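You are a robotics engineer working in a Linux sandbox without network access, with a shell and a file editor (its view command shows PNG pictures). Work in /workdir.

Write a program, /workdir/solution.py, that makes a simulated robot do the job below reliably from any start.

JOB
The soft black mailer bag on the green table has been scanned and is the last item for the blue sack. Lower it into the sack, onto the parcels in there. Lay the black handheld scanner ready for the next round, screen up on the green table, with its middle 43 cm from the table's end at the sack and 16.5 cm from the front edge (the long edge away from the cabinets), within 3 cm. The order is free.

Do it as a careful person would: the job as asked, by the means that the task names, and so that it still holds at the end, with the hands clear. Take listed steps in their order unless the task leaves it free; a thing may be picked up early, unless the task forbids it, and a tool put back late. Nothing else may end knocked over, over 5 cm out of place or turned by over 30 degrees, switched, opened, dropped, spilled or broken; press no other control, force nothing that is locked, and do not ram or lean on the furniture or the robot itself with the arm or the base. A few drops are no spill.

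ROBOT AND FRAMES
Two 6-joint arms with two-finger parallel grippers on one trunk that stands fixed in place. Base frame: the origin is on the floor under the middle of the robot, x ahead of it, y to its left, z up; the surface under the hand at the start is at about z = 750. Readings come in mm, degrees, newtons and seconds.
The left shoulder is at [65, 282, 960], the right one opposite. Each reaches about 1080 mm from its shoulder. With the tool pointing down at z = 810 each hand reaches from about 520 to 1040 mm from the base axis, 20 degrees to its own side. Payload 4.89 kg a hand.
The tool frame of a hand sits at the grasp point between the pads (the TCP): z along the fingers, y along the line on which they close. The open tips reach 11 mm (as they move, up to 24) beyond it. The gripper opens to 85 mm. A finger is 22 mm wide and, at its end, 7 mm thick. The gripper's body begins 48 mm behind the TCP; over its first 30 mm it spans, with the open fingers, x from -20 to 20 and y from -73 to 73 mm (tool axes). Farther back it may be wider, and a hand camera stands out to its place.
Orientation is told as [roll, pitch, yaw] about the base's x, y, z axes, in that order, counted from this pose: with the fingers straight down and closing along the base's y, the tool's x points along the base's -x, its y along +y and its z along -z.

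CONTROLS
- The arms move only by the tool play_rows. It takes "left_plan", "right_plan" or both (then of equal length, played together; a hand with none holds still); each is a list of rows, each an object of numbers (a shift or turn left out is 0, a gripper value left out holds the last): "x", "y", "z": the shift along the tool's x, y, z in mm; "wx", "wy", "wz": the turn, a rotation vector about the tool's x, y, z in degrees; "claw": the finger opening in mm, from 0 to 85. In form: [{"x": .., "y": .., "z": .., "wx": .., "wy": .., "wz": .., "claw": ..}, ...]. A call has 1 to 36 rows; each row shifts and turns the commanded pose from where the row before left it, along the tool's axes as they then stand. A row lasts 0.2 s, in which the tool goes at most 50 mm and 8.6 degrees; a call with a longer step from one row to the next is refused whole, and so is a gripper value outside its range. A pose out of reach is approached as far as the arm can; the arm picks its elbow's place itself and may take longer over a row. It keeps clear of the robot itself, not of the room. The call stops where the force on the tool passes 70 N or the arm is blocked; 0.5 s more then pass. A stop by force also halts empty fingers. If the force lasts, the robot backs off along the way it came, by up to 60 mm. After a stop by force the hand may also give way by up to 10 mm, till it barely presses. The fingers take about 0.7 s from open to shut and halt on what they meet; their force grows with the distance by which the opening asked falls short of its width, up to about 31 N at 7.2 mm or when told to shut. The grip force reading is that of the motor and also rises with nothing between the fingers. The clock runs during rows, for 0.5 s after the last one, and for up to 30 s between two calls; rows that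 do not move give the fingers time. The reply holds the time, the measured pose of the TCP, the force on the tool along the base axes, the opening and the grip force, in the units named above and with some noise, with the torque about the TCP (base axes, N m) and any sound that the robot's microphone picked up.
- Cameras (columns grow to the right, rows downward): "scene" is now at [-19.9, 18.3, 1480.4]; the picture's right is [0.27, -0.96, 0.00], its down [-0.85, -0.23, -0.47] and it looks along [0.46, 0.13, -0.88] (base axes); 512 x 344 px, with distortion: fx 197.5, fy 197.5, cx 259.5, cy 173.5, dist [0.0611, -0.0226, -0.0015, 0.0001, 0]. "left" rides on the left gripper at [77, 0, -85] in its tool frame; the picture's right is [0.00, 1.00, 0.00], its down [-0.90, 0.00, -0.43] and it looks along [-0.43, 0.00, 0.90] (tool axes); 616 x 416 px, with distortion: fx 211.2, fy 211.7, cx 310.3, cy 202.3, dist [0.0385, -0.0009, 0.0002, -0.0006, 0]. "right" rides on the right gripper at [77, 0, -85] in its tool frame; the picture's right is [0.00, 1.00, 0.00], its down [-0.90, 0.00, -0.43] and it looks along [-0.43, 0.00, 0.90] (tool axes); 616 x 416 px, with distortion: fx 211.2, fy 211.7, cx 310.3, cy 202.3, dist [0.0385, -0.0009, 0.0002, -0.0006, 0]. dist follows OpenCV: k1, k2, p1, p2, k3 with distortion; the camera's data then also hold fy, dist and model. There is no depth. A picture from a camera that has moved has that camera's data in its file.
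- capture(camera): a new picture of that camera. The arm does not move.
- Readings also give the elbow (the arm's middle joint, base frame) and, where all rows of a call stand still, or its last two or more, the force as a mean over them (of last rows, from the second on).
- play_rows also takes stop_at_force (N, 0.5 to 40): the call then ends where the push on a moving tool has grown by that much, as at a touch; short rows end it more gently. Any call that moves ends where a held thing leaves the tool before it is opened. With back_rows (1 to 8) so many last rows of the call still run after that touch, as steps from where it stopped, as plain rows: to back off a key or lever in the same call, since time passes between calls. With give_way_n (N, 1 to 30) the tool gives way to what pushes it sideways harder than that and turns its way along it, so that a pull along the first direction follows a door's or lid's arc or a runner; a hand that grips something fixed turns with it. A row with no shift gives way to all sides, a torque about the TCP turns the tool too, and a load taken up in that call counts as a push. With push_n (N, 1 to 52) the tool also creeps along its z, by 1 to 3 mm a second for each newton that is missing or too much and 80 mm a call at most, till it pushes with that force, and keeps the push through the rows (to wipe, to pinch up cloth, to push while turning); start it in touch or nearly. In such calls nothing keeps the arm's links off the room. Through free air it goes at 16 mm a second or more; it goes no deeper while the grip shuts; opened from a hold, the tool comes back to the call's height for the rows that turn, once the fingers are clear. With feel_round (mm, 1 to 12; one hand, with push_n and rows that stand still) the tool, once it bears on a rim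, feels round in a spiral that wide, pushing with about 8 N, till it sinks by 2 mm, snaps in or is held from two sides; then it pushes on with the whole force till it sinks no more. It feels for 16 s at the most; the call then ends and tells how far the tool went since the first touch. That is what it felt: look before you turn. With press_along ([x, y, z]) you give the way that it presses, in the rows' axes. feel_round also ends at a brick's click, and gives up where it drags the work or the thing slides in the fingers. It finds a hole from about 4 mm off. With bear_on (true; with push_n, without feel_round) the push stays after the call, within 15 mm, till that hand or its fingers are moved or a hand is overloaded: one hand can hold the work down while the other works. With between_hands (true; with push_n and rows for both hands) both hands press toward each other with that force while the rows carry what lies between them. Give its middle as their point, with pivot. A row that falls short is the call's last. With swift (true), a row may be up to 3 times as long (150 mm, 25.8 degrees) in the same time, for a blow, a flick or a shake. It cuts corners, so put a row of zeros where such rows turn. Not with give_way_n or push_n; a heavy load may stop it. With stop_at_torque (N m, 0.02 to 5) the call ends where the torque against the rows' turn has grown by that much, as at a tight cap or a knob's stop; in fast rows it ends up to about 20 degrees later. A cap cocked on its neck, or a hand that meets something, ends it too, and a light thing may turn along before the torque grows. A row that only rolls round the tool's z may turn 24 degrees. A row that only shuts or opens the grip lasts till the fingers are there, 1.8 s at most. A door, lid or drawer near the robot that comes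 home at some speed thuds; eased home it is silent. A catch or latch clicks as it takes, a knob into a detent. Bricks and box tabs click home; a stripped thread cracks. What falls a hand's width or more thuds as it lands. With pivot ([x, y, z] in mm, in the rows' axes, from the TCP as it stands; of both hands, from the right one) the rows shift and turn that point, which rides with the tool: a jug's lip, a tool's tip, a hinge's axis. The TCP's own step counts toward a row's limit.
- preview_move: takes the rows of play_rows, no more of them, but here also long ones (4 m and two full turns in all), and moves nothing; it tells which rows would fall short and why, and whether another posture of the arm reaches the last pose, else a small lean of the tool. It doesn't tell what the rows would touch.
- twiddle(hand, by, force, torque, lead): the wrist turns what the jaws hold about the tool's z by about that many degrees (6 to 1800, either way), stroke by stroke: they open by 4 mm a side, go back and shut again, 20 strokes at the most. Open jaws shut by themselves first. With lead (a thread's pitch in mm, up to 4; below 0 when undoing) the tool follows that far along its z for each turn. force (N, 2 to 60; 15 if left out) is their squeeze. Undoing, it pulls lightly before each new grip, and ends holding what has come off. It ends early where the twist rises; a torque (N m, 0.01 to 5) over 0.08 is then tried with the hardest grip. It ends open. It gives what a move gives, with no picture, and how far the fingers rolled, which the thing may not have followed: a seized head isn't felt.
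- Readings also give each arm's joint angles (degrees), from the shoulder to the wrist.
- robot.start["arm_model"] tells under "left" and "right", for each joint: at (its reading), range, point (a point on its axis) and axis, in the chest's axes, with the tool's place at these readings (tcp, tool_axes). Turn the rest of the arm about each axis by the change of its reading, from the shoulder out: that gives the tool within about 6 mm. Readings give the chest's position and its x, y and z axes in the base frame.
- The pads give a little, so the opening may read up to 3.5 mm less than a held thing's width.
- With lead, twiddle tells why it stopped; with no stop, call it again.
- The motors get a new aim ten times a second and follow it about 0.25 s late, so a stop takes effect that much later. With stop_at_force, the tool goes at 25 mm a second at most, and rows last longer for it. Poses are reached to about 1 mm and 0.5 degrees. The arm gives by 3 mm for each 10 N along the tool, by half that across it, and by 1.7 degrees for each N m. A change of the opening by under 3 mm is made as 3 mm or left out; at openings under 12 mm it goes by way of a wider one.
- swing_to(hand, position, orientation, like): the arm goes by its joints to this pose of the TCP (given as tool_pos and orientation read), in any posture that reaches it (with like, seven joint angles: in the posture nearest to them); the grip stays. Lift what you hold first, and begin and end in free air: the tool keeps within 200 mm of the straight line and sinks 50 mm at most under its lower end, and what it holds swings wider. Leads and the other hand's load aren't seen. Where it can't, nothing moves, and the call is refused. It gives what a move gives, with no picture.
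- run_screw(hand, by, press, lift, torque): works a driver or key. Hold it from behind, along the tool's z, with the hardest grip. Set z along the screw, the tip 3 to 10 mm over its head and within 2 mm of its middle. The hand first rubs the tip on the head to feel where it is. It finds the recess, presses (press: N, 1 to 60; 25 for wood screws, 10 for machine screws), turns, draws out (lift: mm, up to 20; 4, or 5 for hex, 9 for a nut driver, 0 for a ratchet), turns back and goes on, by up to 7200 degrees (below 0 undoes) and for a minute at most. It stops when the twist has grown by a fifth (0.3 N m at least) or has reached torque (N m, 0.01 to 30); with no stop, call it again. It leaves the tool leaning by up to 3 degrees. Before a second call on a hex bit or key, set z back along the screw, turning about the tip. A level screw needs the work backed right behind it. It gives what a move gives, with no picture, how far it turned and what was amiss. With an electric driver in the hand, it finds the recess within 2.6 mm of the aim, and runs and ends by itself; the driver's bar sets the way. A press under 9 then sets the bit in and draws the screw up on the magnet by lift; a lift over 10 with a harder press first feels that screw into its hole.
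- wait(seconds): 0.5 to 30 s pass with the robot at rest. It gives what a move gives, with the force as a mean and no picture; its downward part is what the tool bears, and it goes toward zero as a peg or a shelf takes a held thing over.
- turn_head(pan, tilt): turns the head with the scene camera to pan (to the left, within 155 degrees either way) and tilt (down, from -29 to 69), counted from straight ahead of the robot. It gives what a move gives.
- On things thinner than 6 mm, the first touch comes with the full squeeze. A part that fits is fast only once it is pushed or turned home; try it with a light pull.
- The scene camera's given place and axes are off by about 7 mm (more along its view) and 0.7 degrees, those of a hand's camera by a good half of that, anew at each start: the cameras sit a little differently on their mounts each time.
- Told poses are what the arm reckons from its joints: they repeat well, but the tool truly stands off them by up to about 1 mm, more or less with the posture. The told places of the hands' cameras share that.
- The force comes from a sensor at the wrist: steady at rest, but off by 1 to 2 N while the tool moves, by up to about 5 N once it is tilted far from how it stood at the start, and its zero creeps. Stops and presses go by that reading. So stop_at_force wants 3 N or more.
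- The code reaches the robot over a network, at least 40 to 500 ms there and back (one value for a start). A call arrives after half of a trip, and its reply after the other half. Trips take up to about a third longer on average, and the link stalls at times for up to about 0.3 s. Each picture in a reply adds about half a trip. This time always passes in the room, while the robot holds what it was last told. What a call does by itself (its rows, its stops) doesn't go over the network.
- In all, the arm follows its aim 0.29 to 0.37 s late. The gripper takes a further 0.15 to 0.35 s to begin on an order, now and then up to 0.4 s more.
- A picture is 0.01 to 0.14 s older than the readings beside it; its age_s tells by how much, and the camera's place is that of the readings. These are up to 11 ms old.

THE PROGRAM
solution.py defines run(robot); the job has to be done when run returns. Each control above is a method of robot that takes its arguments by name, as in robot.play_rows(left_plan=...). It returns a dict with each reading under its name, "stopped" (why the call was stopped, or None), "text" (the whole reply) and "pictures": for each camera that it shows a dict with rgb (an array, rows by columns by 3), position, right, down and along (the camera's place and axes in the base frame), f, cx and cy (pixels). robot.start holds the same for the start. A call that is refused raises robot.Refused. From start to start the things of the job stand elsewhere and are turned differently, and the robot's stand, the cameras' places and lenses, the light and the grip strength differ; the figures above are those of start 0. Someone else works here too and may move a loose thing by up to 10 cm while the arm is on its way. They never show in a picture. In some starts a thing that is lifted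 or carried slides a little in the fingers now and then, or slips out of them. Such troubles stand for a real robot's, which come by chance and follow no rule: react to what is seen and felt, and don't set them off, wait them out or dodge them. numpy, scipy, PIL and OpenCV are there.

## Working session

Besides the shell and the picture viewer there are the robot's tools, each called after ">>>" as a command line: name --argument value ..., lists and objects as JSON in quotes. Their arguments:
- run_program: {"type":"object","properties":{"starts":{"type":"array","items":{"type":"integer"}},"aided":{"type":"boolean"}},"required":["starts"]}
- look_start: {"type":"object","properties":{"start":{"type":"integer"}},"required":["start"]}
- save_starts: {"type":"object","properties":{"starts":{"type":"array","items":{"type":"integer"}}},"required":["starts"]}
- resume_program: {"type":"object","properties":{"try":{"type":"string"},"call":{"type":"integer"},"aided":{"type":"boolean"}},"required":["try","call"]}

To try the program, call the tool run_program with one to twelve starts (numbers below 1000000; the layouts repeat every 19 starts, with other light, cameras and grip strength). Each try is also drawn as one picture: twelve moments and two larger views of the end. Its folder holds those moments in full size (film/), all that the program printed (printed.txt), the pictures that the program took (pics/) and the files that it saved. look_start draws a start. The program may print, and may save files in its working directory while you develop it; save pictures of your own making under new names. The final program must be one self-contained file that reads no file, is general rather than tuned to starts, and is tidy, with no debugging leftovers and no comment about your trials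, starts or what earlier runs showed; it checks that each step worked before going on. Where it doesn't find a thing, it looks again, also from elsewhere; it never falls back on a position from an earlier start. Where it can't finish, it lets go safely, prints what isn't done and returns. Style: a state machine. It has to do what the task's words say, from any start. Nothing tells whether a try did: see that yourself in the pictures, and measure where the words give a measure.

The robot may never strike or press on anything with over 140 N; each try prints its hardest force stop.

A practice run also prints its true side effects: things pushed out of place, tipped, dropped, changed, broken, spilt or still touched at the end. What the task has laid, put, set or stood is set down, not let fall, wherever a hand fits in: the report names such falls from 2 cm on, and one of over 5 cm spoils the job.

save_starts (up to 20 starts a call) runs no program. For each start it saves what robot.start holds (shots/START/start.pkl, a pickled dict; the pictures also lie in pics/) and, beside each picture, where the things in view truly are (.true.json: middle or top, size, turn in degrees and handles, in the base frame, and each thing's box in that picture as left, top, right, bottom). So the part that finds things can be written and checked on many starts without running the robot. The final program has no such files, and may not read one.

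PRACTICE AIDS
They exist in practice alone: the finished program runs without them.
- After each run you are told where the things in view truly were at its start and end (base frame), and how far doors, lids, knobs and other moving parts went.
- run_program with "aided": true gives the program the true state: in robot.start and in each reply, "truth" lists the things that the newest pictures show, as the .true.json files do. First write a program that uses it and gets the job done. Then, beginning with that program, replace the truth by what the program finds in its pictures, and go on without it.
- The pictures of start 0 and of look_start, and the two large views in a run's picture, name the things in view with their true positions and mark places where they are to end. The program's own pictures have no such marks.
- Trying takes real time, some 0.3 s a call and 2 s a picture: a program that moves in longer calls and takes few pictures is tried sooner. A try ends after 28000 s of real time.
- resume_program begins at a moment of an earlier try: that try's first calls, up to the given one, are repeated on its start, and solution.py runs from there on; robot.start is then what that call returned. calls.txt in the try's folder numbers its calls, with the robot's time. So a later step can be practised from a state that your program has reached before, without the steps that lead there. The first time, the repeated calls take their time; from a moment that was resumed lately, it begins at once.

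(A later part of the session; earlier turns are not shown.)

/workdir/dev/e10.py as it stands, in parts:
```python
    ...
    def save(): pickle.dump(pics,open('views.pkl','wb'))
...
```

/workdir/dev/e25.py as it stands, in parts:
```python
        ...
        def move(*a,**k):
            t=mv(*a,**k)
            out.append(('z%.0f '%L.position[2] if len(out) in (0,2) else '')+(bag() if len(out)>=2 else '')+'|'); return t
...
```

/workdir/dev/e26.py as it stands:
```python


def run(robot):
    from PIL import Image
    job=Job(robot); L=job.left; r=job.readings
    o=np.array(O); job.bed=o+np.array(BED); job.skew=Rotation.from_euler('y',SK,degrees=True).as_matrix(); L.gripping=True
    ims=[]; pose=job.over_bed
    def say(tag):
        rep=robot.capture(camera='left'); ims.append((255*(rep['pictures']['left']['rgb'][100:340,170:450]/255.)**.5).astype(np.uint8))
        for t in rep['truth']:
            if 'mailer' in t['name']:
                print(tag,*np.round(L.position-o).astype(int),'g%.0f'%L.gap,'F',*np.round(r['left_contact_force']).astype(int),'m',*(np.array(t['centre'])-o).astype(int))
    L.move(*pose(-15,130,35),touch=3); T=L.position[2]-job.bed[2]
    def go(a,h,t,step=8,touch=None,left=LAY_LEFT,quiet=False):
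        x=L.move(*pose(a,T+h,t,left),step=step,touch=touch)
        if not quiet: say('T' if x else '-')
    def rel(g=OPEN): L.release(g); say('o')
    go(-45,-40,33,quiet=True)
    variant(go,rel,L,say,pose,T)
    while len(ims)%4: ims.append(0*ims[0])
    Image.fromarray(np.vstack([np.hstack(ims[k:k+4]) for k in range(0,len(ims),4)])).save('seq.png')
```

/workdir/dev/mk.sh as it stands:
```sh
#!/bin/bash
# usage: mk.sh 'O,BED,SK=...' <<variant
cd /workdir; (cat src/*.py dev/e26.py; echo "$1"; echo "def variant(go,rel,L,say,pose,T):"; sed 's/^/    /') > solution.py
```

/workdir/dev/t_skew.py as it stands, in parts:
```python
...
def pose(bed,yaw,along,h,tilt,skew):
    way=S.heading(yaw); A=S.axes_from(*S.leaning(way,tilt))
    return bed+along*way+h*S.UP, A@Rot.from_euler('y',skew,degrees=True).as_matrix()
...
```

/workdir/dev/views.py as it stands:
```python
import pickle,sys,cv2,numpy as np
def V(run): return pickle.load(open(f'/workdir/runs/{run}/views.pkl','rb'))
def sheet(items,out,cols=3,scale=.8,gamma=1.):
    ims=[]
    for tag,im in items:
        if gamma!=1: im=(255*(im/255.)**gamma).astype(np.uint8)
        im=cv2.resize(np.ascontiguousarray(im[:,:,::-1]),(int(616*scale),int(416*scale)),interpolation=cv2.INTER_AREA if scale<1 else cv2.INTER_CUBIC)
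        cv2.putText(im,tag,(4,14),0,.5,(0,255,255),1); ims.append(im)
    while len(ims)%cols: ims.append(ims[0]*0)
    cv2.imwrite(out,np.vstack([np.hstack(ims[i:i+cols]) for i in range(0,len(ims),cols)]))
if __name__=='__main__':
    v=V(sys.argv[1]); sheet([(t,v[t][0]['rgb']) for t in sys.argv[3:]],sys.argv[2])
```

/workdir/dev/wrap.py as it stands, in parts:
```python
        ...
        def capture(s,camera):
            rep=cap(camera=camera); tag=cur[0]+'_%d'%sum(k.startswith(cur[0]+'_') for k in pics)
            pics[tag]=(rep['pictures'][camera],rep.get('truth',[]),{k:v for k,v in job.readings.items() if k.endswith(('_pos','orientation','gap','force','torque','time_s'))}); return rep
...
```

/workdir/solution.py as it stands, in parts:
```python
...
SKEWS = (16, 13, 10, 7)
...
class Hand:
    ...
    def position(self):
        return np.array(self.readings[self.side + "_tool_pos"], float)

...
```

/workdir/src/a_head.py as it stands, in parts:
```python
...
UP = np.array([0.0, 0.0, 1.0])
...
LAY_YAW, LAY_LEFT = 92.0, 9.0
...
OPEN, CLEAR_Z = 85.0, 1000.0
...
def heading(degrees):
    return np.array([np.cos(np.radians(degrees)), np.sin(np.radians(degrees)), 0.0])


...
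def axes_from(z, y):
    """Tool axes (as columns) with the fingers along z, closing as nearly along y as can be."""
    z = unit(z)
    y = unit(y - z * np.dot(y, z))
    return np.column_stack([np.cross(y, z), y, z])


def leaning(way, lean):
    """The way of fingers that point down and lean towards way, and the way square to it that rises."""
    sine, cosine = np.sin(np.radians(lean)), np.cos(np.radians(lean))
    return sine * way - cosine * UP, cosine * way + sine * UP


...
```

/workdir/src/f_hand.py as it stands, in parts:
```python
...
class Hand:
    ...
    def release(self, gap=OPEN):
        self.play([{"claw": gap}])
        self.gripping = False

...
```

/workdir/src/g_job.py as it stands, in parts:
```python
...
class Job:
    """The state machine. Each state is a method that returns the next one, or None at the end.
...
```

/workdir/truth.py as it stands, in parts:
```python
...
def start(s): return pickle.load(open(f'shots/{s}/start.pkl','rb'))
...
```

View /workdir/dev/tmp.png

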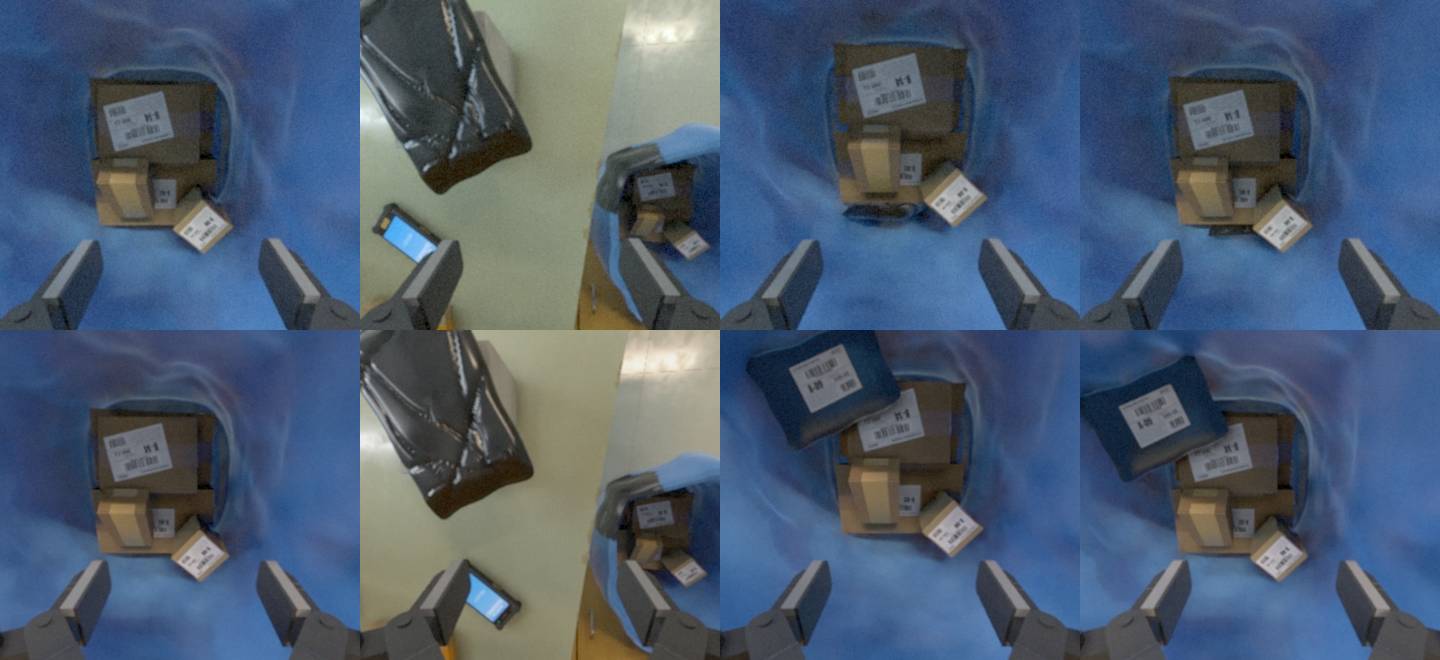

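```bash
cd /workdir && cat > dev/e27.py <<'EOF'


def run(robot):
    from PIL import Image
    job=Job(robot); L=job.left; r=job.readings; o=np.array(O)
    T=200; way=heading(LAY_YAW); A0,H0,TILT0=AT
    job.bed=L.position-A0*way-LAY_LEFT*heading(LAY_YAW+90)-(T+H0)*UP
    sk=Rotation.from_matrix(axes_from(*leaning(way,TILT0)).T@L.axes).as_rotvec(degrees=True)
    job.skew=Rotation.from_euler('y',round(sk[1]),degrees=True).as_matrix(); L.gripping=True
    print('skew',sk.round(),'bed',(job.bed-o).round())
    ims=[]; pose=job.over_bed
    def say(tag):
        rep=robot.capture(camera='left'); ims.append((255*(rep['pictures']['left']['rgb'][100:340,170:450]/255.)**.5).astype(np.uint8))
        for t in rep['truth']:
            if 'mailer' in t['name']:
                print(tag,*np.round(L.position-o).astype(int),'g%.0f'%L.gap,'F',*np.round(r['left_contact_force'],1),'m',*(np.array(t['centre'])-o).astype(int))
    def go(a,h,t,step=8,touch=None,left=LAY_LEFT,quiet=False):
        x=L.move(*pose(a,T+h,t,left),step=step,touch=touch)
        if not quiet: say('T' if x else '-')
    def rel(g=OPEN): L.release(g); say('o')
    say('s')
    variant(go,rel,L,say,pose,T)
    while len(ims)%4: ims.append(0*ims[0])
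    Image.fromarray(np.vstack([np.hstack(ims[k:k+4]) for k in range(0,len(ims),4)])).save('seq.png')
EOF
sed -i 's/e26.py/e27.py/' dev/mk.sh
dev/mk.sh 'O,AT=(50,50,0),(-76,-95,28)' <<'EOF'
rel(); go(-70,-45,8,left=-8); go(-62,0,5,left=-18,step=20); go(-54,50,3,left=-29,step=20); go(-45,100,0,left=-40,step=20)
EOF
```

```text
(no output)
```

>>> resume_program --try "050_start382085" --call 42 --aided true

```text
start 382085: the program ran to its end; ended at 79 s after 11 calls; force stops 0; side effects: none; picture: runs/051_start382085/film.png
truly, at the start (base frame, mm): black mailer bag middle [569.0, 29.0, 874.0]; blue sack middle [865.0, 526.0, 321.0]; handheld scanner middle [833.0, -132.0, 760.0], turned -37.0 degrees; green table top [727.0, -449.0, 750.0], turned -94.0 degrees; held parcel middle [570.0, 20.0, 804.0], turned -90.0 degrees; front scan key middle [798.0, -180.0, 770.0], slid to -0.0 (shut 0.0, open 1.0); left scan key middle [810.0, -100.0, 760.0], slid to -0.0 (shut 0.0, open 1.0)
truly, at the end (base frame, mm): black mailer bag middle [760.0, 506.0, 253.0]; blue sack middle [864.0, 526.0, 321.0]; handheld scanner middle [833.0, -132.0, 760.0], turned -37.0 degrees; green table top [727.0, -449.0, 750.0], turned -94.0 degrees; small oblong parcel middle [921.0, 480.0, 256.0], turned 0.0 degrees; wide bagged parcel middle [799.0, 525.0, 209.0], turned -90.0 degrees; left cabinet left door middle [1134.0, 431.0, 383.0], turned to 4.6 degrees (shut 0.0, open 100.0); small upright parcel middle [983.0, 631.0, 253.0], turned -42.0 degrees; held parcel middle [570.0, 20.0, 804.0], turned -90.0 degrees; front scan key middle [798.0, -180.0, 770.0], slid to -0.0 (shut 0.0, open 1.0)
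truly, parts that move: front scan key slides from 0 (shut) to 1 (open) mm: -0 at the start, -0 to -0 on the way, -0 at the end; left scan key slides from 0 (shut) to 1 (open) mm: -0 at the start, -0 to -0 on the way, -0 at the end; left cabinet left door turns from 0 (shut) to 100 (open) degrees: 4.6 at the start, 4.6 to 4.6 on the way, 4.6 at the end
skew [-1. 16. -0.] bed [735. 477. 230.]
s 729 400 335 g25 F 1.2 -0.2 1.5 m 722 477 282
o 729 400 335 g85 F 1.7 -0.4 -2.0 m 717 475 276
- 747 408 384 g85 F 0.6 -0.2 -1.2 m 710 456 253
- 755 416 429 g85 F 0.8 -0.2 -1.2 m 710 456 253
- 766 424 480 g85 F 0.4 -0.7 -1.2 m 710 456 253
- 777 433 531 g85 F 0.3 -0.2 -0.9 m 710 456 253
```

```bash
cd /workdir && cat > dev/e28.py <<'EOF'


def run(robot):
    from PIL import Image
    global MAILER_BITE, SKEWS
    sack=[t for t in robot.start['truth'] if 'sack' in t['name']][0]
    o=np.round((np.array(sack['centre'])-[815,476,321])/50)*50
    V=VARIANTS[int(o[1]//50)+1]
    MAILER_BITE=V.get('bite',24.); SKEWS=V.get('skews',SKEWS)
    job=Job(robot); L=job.left; r=job.readings; job.parts=job.parts[:1]; pose=job.over_bed
    out=[]; ims=[]
    def say(tag):
        rep=robot.capture(camera='left'); ims.append((255*(rep['pictures']['left']['rgb'][100:340,170:450]/255.)**.5).astype(np.uint8))
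        for t in rep['truth']:
            if 'mailer' in t['name']: out.append(tag+'%d,%d,%d'%tuple(np.array(t['centre'])-o))
    def lay_mailer():
        L.move(*pose(-15,130,35),touch=3); T=L.position[2]-job.bed[2]; out.append('z%.0f g%.0f'%(L.position[2],L.gap))
        def go(a,h,t,step=8,touch=None,left=LAY_LEFT,quiet=False):
            x=L.move(*pose(a,T+h,t,left),step=step,touch=touch)
            if not quiet: say('T' if x else '')
        def rel(g=OPEN): L.release(g); say('o:')
        go(-45,-40,33,quiet=True)
        variant(go,rel,L,say,pose,T,V)
        print(V,'skew',np.degrees(Rotation.from_matrix(job.skew).magnitude()).round(),' | '.join(out))
        Image.fromarray(np.hstack(ims)).save('seq.png')
        return None
    job.lay_mailer=lay_mailer
    job.run()
EOF
cat > dev/mk2.sh <<'EOF'
#!/bin/bash
cd /workdir; (cat src/*.py dev/e28.py; echo "VARIANTS=$1"; echo "def variant(go,rel,L,say,pose,T,V):"; sed 's/^/    /') > solution.py
EOF
chmod +x dev/mk2.sh
dev/mk2.sh '[{"bite":36.},{"bite":14.},{"skews":(0,)}]' <<'EOF'
go(-87,-116,22); rel(); go(-105,-90,18); go(-90,-40,12); go(-60,30,5)
EOF
```

```text
(no output)
```

>>> run_program --starts '[1,3,5,9,0,2,6,19,4,7,8,11]' --aided true

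```text
start 1: the program ran to its end; ended at 101 s after 51 calls; force stops 0; side effects: none; picture: runs/052_start1/film.png
truly, at the start (base frame, mm): black mailer bag middle [519.0, -71.0, 874.0]; blue sack middle [815.0, 426.0, 321.0]; handheld scanner middle [845.0, -271.0, 760.0], turned -37.0 degrees; green table top [677.0, -549.0, 750.0], turned -94.0 degrees; held parcel middle [520.0, -80.0, 804.0], turned -90.0 degrees; front scan key middle [810.0, -319.0, 770.0], slid to -0.0 (shut 0.0, open 1.0); left scan key middle [822.0, -239.0, 760.0], slid to -0.0 (shut 0.0, open 1.0); tall parcel middle [891.0, -472.0, 843.0], turned -45.0 degrees; long parcel middle [711.0, -583.0, 787.0], turned -52.0 degrees
truly, at the end (base frame, mm): black mailer bag middle [708.0, 396.0, 252.0]; blue sack middle [814.0, 426.0, 321.0]; handheld scanner middle [845.0, -271.0, 760.0], turned -37.0 degrees; green table top [677.0, -549.0, 750.0], turned -94.0 degrees; small oblong parcel middle [880.0, 373.0, 254.0], turned 0.0 degrees; wide bagged parcel middle [749.0, 425.0, 209.0], turned -90.0 degrees; small upright parcel middle [932.0, 530.0, 253.0], turned -42.0 degrees; left cabinet left door middle [1084.0, 331.0, 383.0], turned to 4.6 degrees (shut 0.0, open 100.0); held parcel middle [520.0, -86.0, 804.0], turned -92.0 degrees; long bagged carton middle [725.0, 425.0, 76.0], turned -92.0 degrees; big bagged carton middle [900.0, 425.0, 95.0], turned -90.0 degrees; front scan key middle [810.0, -319.0, 770.0], slid to -0.0 (shut 0.0, open 1.0)
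truly, parts that move: front scan key slides from 0 (shut) to 1 (open) mm: -0 at the start, -0 to -0 on the way, -0 at the end; left scan key slides from 0 (shut) to 1 (open) mm: -0 at the start, -0 to -0 on the way, -0 at the end; left cabinet left door turns from 0 (shut) to 100 (open) degrees: 4.6 at the start, 4.6 to 4.6 on the way, 4.6 at the end
{'bite': 36.0} skew 16.0 z423 g24 | 730,471,270 | o:727,478,262 | 716,453,270 | 708,446,252 | 708,446,252
Done.

start 3: the program ran to its end; ended at 94 s after 51 calls; force stops 0; side effects: none; picture: runs/052_start3/film.png
truly, at the start (base frame, mm): black mailer bag middle [469.0, -71.0, 874.0]; blue sack middle [765.0, 426.0, 321.0]; handheld scanner middle [816.0, 38.0, 760.0], turned -37.0 degrees; green table top [627.0, -549.0, 750.0], turned -94.0 degrees; held parcel middle [470.0, -80.0, 804.0], turned -90.0 degrees; front scan key middle [781.0, -10.0, 770.0], slid to -0.0 (shut 0.0, open 1.0)
truly, at the end (base frame, mm): black mailer bag middle [635.0, 396.0, 245.0]; blue sack middle [764.0, 426.0, 321.0]; handheld scanner middle [816.0, 38.0, 760.0], turned -37.0 degrees; green table top [627.0, -549.0, 750.0], turned -94.0 degrees; small oblong parcel middle [821.0, 380.0, 256.0], turned 0.0 degrees; wide bagged parcel middle [699.0, 425.0, 209.0], turned -90.0 degrees; small upright parcel middle [883.0, 530.0, 253.0], turned -42.0 degrees; held parcel middle [470.0, -83.0, 804.0], turned -91.0 degrees; left cabinet left door middle [1034.0, 331.0, 383.0], turned to 4.6 degrees (shut 0.0, open 100.0); long bagged carton middle [675.0, 425.0, 76.0], turned -92.0 degrees; big bagged carton middle [850.0, 425.0, 95.0], turned -90.0 degrees
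truly, parts that move: front scan key slides from 0 (shut) to 1 (open) mm: -0 at the start, -0 to -0 on the way, -0 at the end; left scan key slides from 0 (shut) to 1 (open) mm: -0 at the start, -0 to -0 on the way, -0 at the end; left cabinet left door turns from 0 (shut) to 100 (open) degrees: 4.6 at the start, 4.6 to 4.6 on the way, 4.6 at the end
{'bite': 36.0} skew 16.0 z420 g24 | 707,471,265 | o:700,477,256 | 692,453,263 | 685,446,245 | 685,446,245
Done.

start 5: the program ran to its end; ended at 81 s after 51 calls; force stops 0; side effects: none; picture: runs/052_start5/film.png
truly, at the start (base frame, mm): black mailer bag middle [519.0, -71.0, 874.0]; blue sack middle [815.0, 426.0, 321.0]; handheld scanner middle [896.0, 51.0, 760.0], turned -37.0 degrees; green table top [677.0, -549.0, 750.0], turned -94.0 degrees; held parcel middle [520.0, -80.0, 804.0], turned -90.0 degrees; tall parcel middle [891.0, -472.0, 843.0], turned -45.0 degrees; long parcel middle [711.0, -583.0, 787.0], turned -52.0 degrees; left scan key middle [873.0, 83.0, 760.0], slid to -0.0 (shut 0.0, open 1.0)
truly, at the end (base frame, mm): black mailer bag middle [616.0, 391.0, 76.0]; blue sack middle [814.0, 426.0, 320.0]; handheld scanner middle [896.0, 51.0, 760.0], turned -37.0 degrees; green table top [677.0, -549.0, 750.0], turned -94.0 degrees; wide bagged parcel middle [749.0, 425.0, 209.0], turned -90.0 degrees; small oblong parcel middle [871.0, 380.0, 256.0], turned 0.0 degrees; small upright parcel middle [933.0, 531.0, 253.0], turned -42.0 degrees; held parcel middle [520.0, -86.0, 804.0], turned -92.0 degrees; long bagged carton middle [725.0, 425.0, 76.0], turned -92.0 degrees; left cabinet left door middle [1084.0, 331.0, 383.0], turned to 4.6 degrees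 (shut 0.0, open 100.0); big bagged carton middle [900.0, 425.0, 95.0], turned -90.0 degrees
truly, parts that move: left scan key slides from 0 (shut) to 1 (open) mm: -0 at the start, -0 to -0 on the way, -0 at the end; front scan key slides from 0 (shut) to 1 (open) mm: -0 at the start, -0 to -0 on the way, -0 at the end; left cabinet left door turns from 0 (shut) to 100 (open) degrees: 4.6 at the start, 4.6 to 4.6 on the way, 4.6 at the end
{'bite': 36.0} skew 16.0 z414 g24 | 701,466,262 | o:687,467,255 | 616,441,76 | 616,441,76 | 616,441,76
Done.

start 9: the program ran to its end; ended at 77 s after 51 calls; force stops 0; side effects: none; picture: runs/052_start9/film.png
truly, at the start (base frame, mm): black mailer bag middle [519.0, -71.0, 874.0]; blue sack middle [814.0, 427.0, 321.0]; handheld scanner middle [814.0, -95.0, 760.0], turned -37.0 degrees; green table top [677.0, -549.0, 750.0], turned -94.0 degrees; held parcel middle [520.0, -80.0, 804.0], turned -90.0 degrees; front scan key middle [779.0, -142.0, 770.0], slid to -0.0 (shut 0.0, open 1.0); left scan key middle [791.0, -63.0, 760.0], slid to -0.0 (shut 0.0, open 1.0)
truly, at the end (base frame, mm): black mailer bag middle [694.0, 392.0, 248.0]; blue sack middle [814.0, 427.0, 321.0]; handheld scanner middle [814.0, -95.0, 760.0], turned -37.0 degrees; green table top [677.0, -549.0, 750.0], turned -94.0 degrees; small oblong parcel middle [874.0, 378.0, 255.0], turned 1.0 degrees; wide bagged parcel middle [749.0, 425.0, 209.0], turned -90.0 degrees; small upright parcel middle [933.0, 531.0, 253.0], turned -42.0 degrees; left cabinet left door middle [1084.0, 332.0, 383.0], turned to 4.6 degrees (shut 0.0, open 100.0); held parcel middle [520.0, -85.0, 804.0], turned -92.0 degrees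; long bagged carton middle [725.0, 425.0, 76.0], turned -92.0 degrees; big bagged carton middle [900.0, 425.0, 96.0], turned -90.0 degrees
truly, parts that move: front scan key slides from 0 (shut) to 1 (open) mm: -0 at the start, -0 to -0 on the way, -0 at the end; left scan key slides from 0 (shut) to 1 (open) mm: -0 at the start, -0 to -0 on the way, -0 at the end; left cabinet left door turns from 0 (shut) to 100 (open) degrees: 4.6 at the start, 4.6 to 4.6 on the way, 4.6 at the end
{'bite': 36.0} skew 16.0 z418 g24 | 717,467,266 | o:715,475,257 | 705,449,265 | 693,442,248 | 694,442,248
Done.

start 0: the program ran to its end; ended at 80 s after 51 calls; force stops 0; side effects: none; picture: runs/052_start0/film.png
truly, at the start (base frame, mm): black mailer bag middle [519.0, -21.0, 874.0]; blue sack middle [815.0, 476.0, 321.0]; handheld scanner middle [886.0, 7.0, 760.0], turned -37.0 degrees; green table top [677.0, -499.0, 750.0], turned -94.0 degrees; held parcel middle [520.0, -30.0, 804.0], turned -90.0 degrees; tall parcel middle [891.0, -422.0, 843.0], turned -45.0 degrees; long parcel middle [711.0, -533.0, 787.0], turned -52.0 degrees; front scan key middle [851.0, -41.0, 770.0], slid to -0.0 (shut 0.0, open 1.0); left scan key middle [863.0, 39.0, 760.0], slid to -0.0 (shut 0.0, open 1.0); orange-taped parcel middle [1001.0, -211.0, 765.0], turned -87.0 degrees
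truly, at the end (base frame, mm): black mailer bag middle [691.0, 453.0, 247.0]; blue sack middle [814.0, 476.0, 321.0]; handheld scanner middle [886.0, 7.0, 760.0], turned -37.0 degrees; green table top [677.0, -499.0, 750.0], turned -94.0 degrees; small oblong parcel middle [871.0, 430.0, 256.0], turned 0.0 degrees; wide bagged parcel middle [748.0, 475.0, 209.0], turned -90.0 degrees; small upright parcel middle [932.0, 580.0, 253.0], turned -42.0 degrees; held parcel middle [520.0, -30.0, 804.0], turned -90.0 degrees; left cabinet left door middle [1084.0, 381.0, 383.0], turned to 4.6 degrees (shut 0.0, open 100.0); long bagged carton middle [725.0, 475.0, 76.0], turned -92.0 degrees; big bagged carton middle [900.0, 475.0, 95.0], turned -90.0 degrees
truly, parts that move: front scan key slides from 0 (shut) to 1 (open) mm: -0 at the start, -0 to -0 on the way, -0 at the end; left scan key slides from 0 (shut) to 1 (open) mm: -0 at the start, -0 to -0 on the way, -0 at the end; left cabinet left door turns from 0 (shut) to 100 (open) degrees: 4.6 at the start, 4.6 to 4.6 on the way, 4.6 at the end
{'bite': 14.0} skew 16.0 z445 g24 | 699,479,268 | o:694,472,261 | 691,453,247 | 691,453,247 | 691,453,247
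Done.

start 2: the program ran to its end; ended at 79 s after 51 calls; force stops 0; side effects: none; picture: runs/052_start2/film.png
truly, at the start (base frame, mm): black mailer bag middle [469.0, -21.0, 874.0]; blue sack middle [765.0, 476.0, 321.0]; handheld scanner middle [699.0, -185.0, 760.0], turned -37.0 degrees; green table top [627.0, -499.0, 750.0], turned -94.0 degrees; front scan key middle [664.0, -233.0, 770.0], slid to -0.0 (shut 0.0, open 1.0); tall parcel middle [841.0, -422.0, 843.0], turned -45.0 degrees; left scan key middle [676.0, -153.0, 760.0], slid to -0.0 (shut 0.0, open 1.0); long parcel middle [661.0, -533.0, 787.0], turned -52.0 degrees; patterned parcel middle [926.0, -514.0, 856.0], turned -72.0 degrees; orange-taped parcel middle [951.0, -211.0, 765.0], turned -87.0 degrees; held parcel middle [470.0, -30.0, 804.0], turned -90.0 degrees; grey parcel middle [813.0, -666.0, 859.0], turned -60.0 degrees; big parcel middle [658.0, -738.0, 988.0], turned -66.0 degrees
truly, at the end (base frame, mm): black mailer bag middle [649.0, 484.0, 250.0]; blue sack middle [764.0, 476.0, 321.0]; handheld scanner middle [699.0, -185.0, 760.0], turned -37.0 degrees; green table top [627.0, -499.0, 750.0], turned -94.0 degrees; small oblong parcel middle [821.0, 430.0, 256.0], turned 0.0 degrees; wide bagged parcel middle [699.0, 475.0, 209.0], turned -90.0 degrees; small upright parcel middle [882.0, 580.0, 253.0], turned -42.0 degrees; left cabinet left door middle [1034.0, 381.0, 383.0], turned to 4.6 degrees (shut 0.0, open 100.0); held parcel middle [470.0, -30.0, 804.0], turned -90.0 degrees; front scan key middle [664.0, -233.0, 770.0], slid to -0.0 (shut 0.0, open 1.0); long bagged carton middle [675.0, 475.0, 76.0], turned -92.0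 degrees; big bagged carton middle [850.0, 475.0, 95.0], turned -90.0 degrees
truly, parts that move: front scan key slides from 0 (shut) to 1 (open) mm: -0 at the start, -0 to -0 on the way, -0 at the end; left scan key slides from 0 (shut) to 1 (open) mm: -0 at the start, -0 to -0 on the way, -0 at the end; left cabinet left door turns from 0 (shut) to 100 (open) degrees: 4.6 at the start, 4.6 to 4.6 on the way, 4.6 at the end
{'bite': 14.0} skew 16.0 z452 g23 | 702,479,270 | o:699,484,250 | 699,484,250 | 699,484,250 | 699,484,250
Done.

start 6: the program ran to its end; ended at 77 s after 51 calls; force stops 0; side effects: none; picture: runs/052_start6/film.png
truly, at the start (base frame, mm): black mailer bag middle [519.0, -21.0, 874.0]; blue sack middle [815.0, 476.0, 321.0]; handheld scanner middle [767.0, -150.0, 760.0], turned -37.0 degrees; green table top [677.0, -499.0, 750.0], turned -94.0 degrees; front scan key middle [732.0, -198.0, 770.0], slid to -0.0 (shut 0.0, open 1.0); left scan key middle [744.0, -118.0, 760.0], slid to -0.0 (shut 0.0, open 1.0); held parcel middle [520.0, -30.0, 804.0], turned -90.0 degrees; tall parcel middle [891.0, -422.0, 843.0], turned -45.0 degrees; long parcel middle [711.0, -533.0, 787.0], turned -52.0 degrees; orange-taped parcel middle [1001.0, -211.0, 765.0], turned -87.0 degrees; patterned parcel middle [976.0, -514.0, 856.0], turned -72.0 degrees
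truly, at the end (base frame, mm): black mailer bag middle [713.0, 478.0, 254.0]; blue sack middle [814.0, 476.0, 321.0]; handheld scanner middle [767.0, -150.0, 760.0], turned -37.0 degrees; green table top [677.0, -499.0, 750.0], turned -94.0 degrees; small oblong parcel middle [871.0, 430.0, 256.0], turned 0.0 degrees; wide bagged parcel middle [749.0, 475.0, 209.0], turned -90.0 degrees; small upright parcel middle [932.0, 580.0, 253.0], turned -42.0 degrees; left cabinet left door middle [1084.0, 381.0, 383.0], turned to 4.6 degrees (shut 0.0, open 100.0); held parcel middle [520.0, -30.0, 804.0], turned -90.0 degrees; front scan key middle [732.0, -198.0, 770.0], slid to -0.0 (shut 0.0, open 1.0); long bagged carton middle [725.0, 475.0, 76.0], turned -92.0 degrees; big bagged carton middle [900.0, 475.0, 95.0], turned -90.0 degrees
truly, parts that move: front scan key slides from 0 (shut) to 1 (open) mm: -0 at the start, -0 to -0 on the way, -0 at the end; left scan key slides from 0 (shut) to 1 (open) mm: -0 at the start, -0 to -0 on the way, -0 at the end; left cabinet left door turns from 0 (shut) to 100 (open) degrees: 4.6 at the start, 4.6 to 4.6 on the way, 4.6 at the end
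{'bite': 14.0} skew 16.0 z456 g24 | 718,471,276 | o:713,478,254 | 713,478,254 | 713,478,254 | 713,478,254
Done.

start 19: the program ran to its end; ended at 87 s after 51 calls; force stops 0; side effects: none; picture: runs/052_start19/film.png
truly, at the start (base frame, mm): black mailer bag middle [519.0, -21.0, 874.0]; blue sack middle [815.0, 476.0, 321.0]; handheld scanner middle [886.0, 7.0, 760.0], turned -37.0 degrees; green table top [677.0, -499.0, 750.0], turned -94.0 degrees; held parcel middle [520.0, -30.0, 804.0], turned -90.0 degrees
truly, at the end (base frame, mm): black mailer bag middle [720.0, 483.0, 256.0]; blue sack middle [814.0, 476.0, 321.0]; handheld scanner middle [886.0, 7.0, 760.0], turned -37.0 degrees; green table top [677.0, -499.0, 750.0], turned -94.0 degrees; small oblong parcel middle [872.0, 429.0, 256.0], turned 0.0 degrees; wide bagged parcel middle [749.0, 475.0, 209.0], turned -90.0 degrees; small upright parcel middle [933.0, 580.0, 253.0], turned -42.0 degrees; left cabinet left door middle [1084.0, 381.0, 383.0], turned to 4.6 degrees (shut 0.0, open 100.0); held parcel middle [520.0, -30.0, 804.0], turned -90.0 degrees; long bagged carton middle [725.0, 475.0, 76.0], turned -92.0 degrees; big bagged carton middle [900.0, 475.0, 95.0], turned -90.0 degrees
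truly, parts that move: left cabinet left door turns from 0 (shut) to 100 (open) degrees: 4.6 at the start, 4.6 to 4.6 on the way, 4.6 at the end; left scan key slides from 0 (shut) to 1 (open) mm: -0 at the start, -0 to -0 on the way, -0 at the end; front scan key slides from 0 (shut) to 1 (open) mm: -0 at the start, -0 to -0 on the way, -0 at the end
{'bite': 14.0} skew 16.0 z444 g23 | 722,474,271 | o:720,483,256 | 720,483,256 | 720,483,256 | 720,483,256
Done.

start 4: the program ran to its end; ended at 95 s after 51 calls; force stops 0; side effects: none; picture: runs/052_start4/film.png
truly, at the start (base frame, mm): black mailer bag middle [519.0, 29.0, 874.0]; blue sack middle [815.0, 526.0, 321.0]; handheld scanner middle [987.0, 101.0, 760.0], turned -37.0 degrees; green table top [677.0, -449.0, 750.0], turned -94.0 degrees; held parcel middle [520.0, 20.0, 804.0], turned -90.0 degrees
truly, at the end (base frame, mm): black mailer bag middle [704.0, 487.0, 251.0]; blue sack middle [815.0, 527.0, 320.0]; handheld scanner middle [987.0, 101.0, 760.0], turned -37.0 degrees; green table top [677.0, -449.0, 750.0], turned -94.0 degrees; small oblong parcel middle [877.0, 475.0, 255.0], turned 0.0 degrees; wide bagged parcel middle [748.0, 525.0, 209.0], turned -90.0 degrees; small upright parcel middle [932.0, 632.0, 253.0], turned -42.0 degrees; left cabinet left door middle [1084.0, 431.0, 383.0], turned to 4.6 degrees (shut 0.0, open 100.0); held parcel middle [520.0, 20.0, 804.0], turned -90.0 degrees; long bagged carton middle [725.0, 525.0, 76.0], turned -92.0 degrees; big bagged carton middle [900.0, 525.0, 95.0], turned -90.0 degrees
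truly, parts that move: left cabinet left door turns from 0 (shut) to 100 (open) degrees: 4.6 at the start, 4.6 to 4.6 on the way, 4.6 at the end; left scan key slides from 0 (shut) to 1 (open) mm: -0 at the start, -0 to -0 on the way, -0 at the end; front scan key slides from 0 (shut) to 1 (open) mm: -0 at the start, -0 to -0 on the way, -0 at the end
{'skews': (0,)} skew 0.0 z442 g24 | 733,480,274 | o:724,481,267 | 716,454,277 | 711,446,302 | 704,437,251
Done.

start 7: the program ran to its end; ended at 89 s after 51 calls; force stops 0; side effects: none; picture: runs/052_start7/film.png
truly, at the start (base frame, mm): black mailer bag middle [469.0, 29.0, 874.0]; blue sack middle [765.0, 526.0, 321.0]; handheld scanner middle [714.0, 127.0, 760.0], turned -37.0 degrees; green table top [627.0, -449.0, 750.0], turned -94.0 degrees; held parcel middle [470.0, 20.0, 804.0], turned -90.0 degrees; front scan key middle [679.0, 79.0, 770.0], slid to -0.0 (shut 0.0, open 1.0); left scan key middle [691.0, 159.0, 760.0], slid to -0.0 (shut 0.0, open 1.0)
truly, at the end (base frame, mm): black mailer bag middle [669.0, 519.0, 256.0]; blue sack middle [764.0, 526.0, 320.0]; handheld scanner middle [714.0, 127.0, 760.0], turned -37.0 degrees; green table top [627.0, -449.0, 750.0], turned -94.0 degrees; small oblong parcel middle [822.0, 479.0, 256.0], turned 0.0 degrees; wide bagged parcel middle [698.0, 525.0, 209.0], turned -90.0 degrees; small upright parcel middle [882.0, 632.0, 253.0], turned -42.0 degrees; left cabinet left door middle [1034.0, 431.0, 383.0], turned to 4.6 degrees (shut 0.0, open 100.0); held parcel middle [470.0, 20.0, 804.0], turned -90.0 degrees; long bagged carton middle [675.0, 525.0, 76.0], turned -92.0 degrees; big bagged carton middle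 [850.0, 525.0, 95.0], turned -90.0 degrees
truly, parts that move: front scan key slides from 0 (shut) to 1 (open) mm: -0 at the start, -0 to -0 on the way, -0 at the end; left scan key slides from 0 (shut) to 1 (open) mm: -0 at the start, -0 to -0 on the way, -0 at the end; left cabinet left door turns from 0 (shut) to 100 (open) degrees: 4.6 at the start, 4.6 to 4.6 on the way, 4.6 at the end
{'skews': (0,)} skew 0.0 z449 g24 | 723,469,275 | o:719,470,257 | 719,469,256 | 719,469,256 | 719,469,256
Done.

start 8: the program ran to its end; ended at 85 s after 51 calls; force stops 0; side effects: none; picture: runs/052_start8/film.png
truly, at the start (base frame, mm): black mailer bag middle [519.0, 29.0, 874.0]; blue sack middle [815.0, 526.0, 321.0]; handheld scanner middle [752.0, -56.0, 760.0], turned -37.0 degrees; green table top [677.0, -449.0, 750.0], turned -94.0 degrees; front scan key middle [717.0, -104.0, 770.0], slid to -0.0 (shut 0.0, open 1.0); held parcel middle [520.0, 20.0, 804.0], turned -90.0 degrees; left scan key middle [729.0, -24.0, 760.0], slid to -0.0 (shut 0.0, open 1.0); tall parcel middle [891.0, -372.0, 843.0], turned -45.0 degrees; long parcel middle [711.0, -483.0, 787.0], turned -52.0 degrees
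truly, at the end (base frame, mm): black mailer bag middle [707.0, 489.0, 252.0]; blue sack middle [814.0, 527.0, 320.0]; handheld scanner middle [752.0, -56.0, 760.0], turned -37.0 degrees; green table top [677.0, -449.0, 750.0], turned -94.0 degrees; small oblong parcel middle [878.0, 474.0, 254.0], turned 0.0 degrees; wide bagged parcel middle [748.0, 525.0, 209.0], turned -90.0 degrees; small upright parcel middle [932.0, 632.0, 253.0], turned -42.0 degrees; left cabinet left door middle [1084.0, 431.0, 383.0], turned to 4.6 degrees (shut 0.0, open 100.0); held parcel middle [520.0, 20.0, 804.0], turned -90.0 degrees; long bagged carton middle [725.0, 525.0, 76.0], turned -92.0 degrees; front scan key middle [717.0, -104.0, 770.0], slid to -0.0 (shut 0.0, open 1.0); big bagged carton middle [900.0, 525.0, 95.0], turned -90.0 degrees
truly, parts that move: front scan key slides from 0 (shut) to 1 (open) mm: -0 at the start, -0 to -0 on the way, -0 at the end; left scan key slides from 0 (shut) to 1 (open) mm: -0 at the start, -0 to -0 on the way, -0 at the end; left cabinet left door turns from 0 (shut) to 100 (open) degrees: 4.6 at the start, 4.6 to 4.6 on the way, 4.6 at the end
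{'skews': (0,)} skew 0.0 z438 g25 | 735,480,274 | o:725,483,265 | 716,454,275 | 712,449,299 | 707,439,252
Done.

start 11: the program ran to its end; ended at 83 s after 51 calls; force stops 0; side effects: none; picture: runs/052_start11/film.png
truly, at the start (base frame, mm): black mailer bag middle [519.0, 29.0, 874.0]; blue sack middle [814.0, 527.0, 321.0]; handheld scanner middle [728.0, 93.0, 760.0], turned -37.0 degrees; green table top [677.0, -449.0, 750.0], turned -94.0 degrees; held parcel middle [520.0, 20.0, 804.0], turned -90.0 degrees; front scan key middle [693.0, 46.0, 770.0], slid to -0.0 (shut 0.0, open 1.0); left scan key middle [705.0, 125.0, 760.0], slid to -0.0 (shut 0.0, open 1.0)
truly, at the end (base frame, mm): black mailer bag middle [706.0, 486.0, 252.0]; blue sack middle [814.0, 527.0, 320.0]; handheld scanner middle [728.0, 93.0, 760.0], turned -37.0 degrees; green table top [677.0, -449.0, 750.0], turned -94.0 degrees; small oblong parcel middle [878.0, 475.0, 254.0], turned 0.0 degrees; wide bagged parcel middle [748.0, 525.0, 209.0], turned -90.0 degrees; small upright parcel middle [932.0, 632.0, 253.0], turned -42.0 degrees; left cabinet left door middle [1084.0, 432.0, 383.0], turned to 4.6 degrees (shut 0.0, open 100.0); held parcel middle [520.0, 20.0, 804.0], turned -90.0 degrees; long bagged carton middle [725.0, 525.0, 76.0], turned -92.0 degrees; big bagged carton middle [900.0, 525.0, 95.0], turned -90.0 degrees
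truly, parts that move: front scan key slides from 0 (shut) to 1 (open) mm: -0 at the start, -0 to -0 on the way, -0 at the end; left scan key slides from 0 (shut) to 1 (open) mm: -0 at the start, -0 to -0 on the way, -0 at the end; left cabinet left door turns from 0 (shut) to 100 (open) degrees: 4.6 at the start, 4.6 to 4.6 on the way, 4.6 at the end
{'skews': (0,)} skew 0.0 z433 g25 | 731,475,272 | o:726,480,264 | 718,453,274 | 714,447,297 | 706,436,252
Done.
```

```bash
cd /workdir && dev/mk2.sh '[{"bite":3.},{"bite":14.},{"bite":9.}]' <<'EOF'
go(-87,-116,22); rel(); go(-105,-90,18); go(-90,-40,12); go(-60,30,5)
EOF
cat dev/data.py | head -50; cat runs/049_start35310/pics/017_left.json 2>/dev/null || ls runs/049_start35310/pics | head -30
```

```text
import sys,pickle,importlib,glob,numpy as np,cv2
sys.path.insert(0,'/workdir/dev')
from views import V,sheet
def build():
    ns={}
    exec(compile(''.join(open(f).read() for f in sorted(glob.glob('/workdir/src/*.py'))),'src','exec'),ns)
    class M: pass
    m=M(); m.__dict__.update(ns); return m
S=build()
R12=[f'012_start{s}' for s in (7,8,9,10,11,13,14,15,16,17,18,19)]
R9=[f'009_start{s}' for s in range(1,7)]
def view(v,t):
    p,tr,L=v[t]; tool=None
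    if p['rgb'].shape[1]>600:
        h=min(('left','right'),key=lambda h:np.linalg.norm(np.array(L[h+'_tool_pos'])-p['position']))
        tool=(np.array(L[h+'_tool_pos']),S.axes_of(L[h+'_orientation']))
    return S.View(p,tool)
def tru(v,t,name):
    for x in v[t][1]:
        if name in x['name']: return x
def off(v): return np.array(tru(v,'scene','green table')['top'])-[677,-499,750]
import os
def runs_new(): return [os.path.basename(d) for d in sorted(glob.glob('/workdir/runs/0[2-9]*')) if os.path.exists(d+'/views.pkl') and int(os.path.basename(d)[:3])>=21]
def survey_sets():
    for r in R9+R12+runs_new():
        v=V(r); tg=('scene','front','end') if 'scene' in v else ('survey0_0','survey0_1','survey0_2')
        if tg[0] not in v or not v[tg[0]][1]: continue
        yield r,np.array(tru(v,tg[0],'green table')['top'])-[677,-499,750],[view(v,t) for t in tg]
{"position": [730.0, 470.7, 698.6], "right": [-0.0014, 1.0, 0.0032], "down": [0.9369, 0.0002, 0.3498], "along": [0.3498, 0.0036, -0.9369], "f": 211.2, "cx": 310.3, "cy": 202.3, "fy": 211.7, "dist": [0.0385, -0.0009, 0.0002, -0.0006, 0], "model": "radial", "age_s": 0.045}
```

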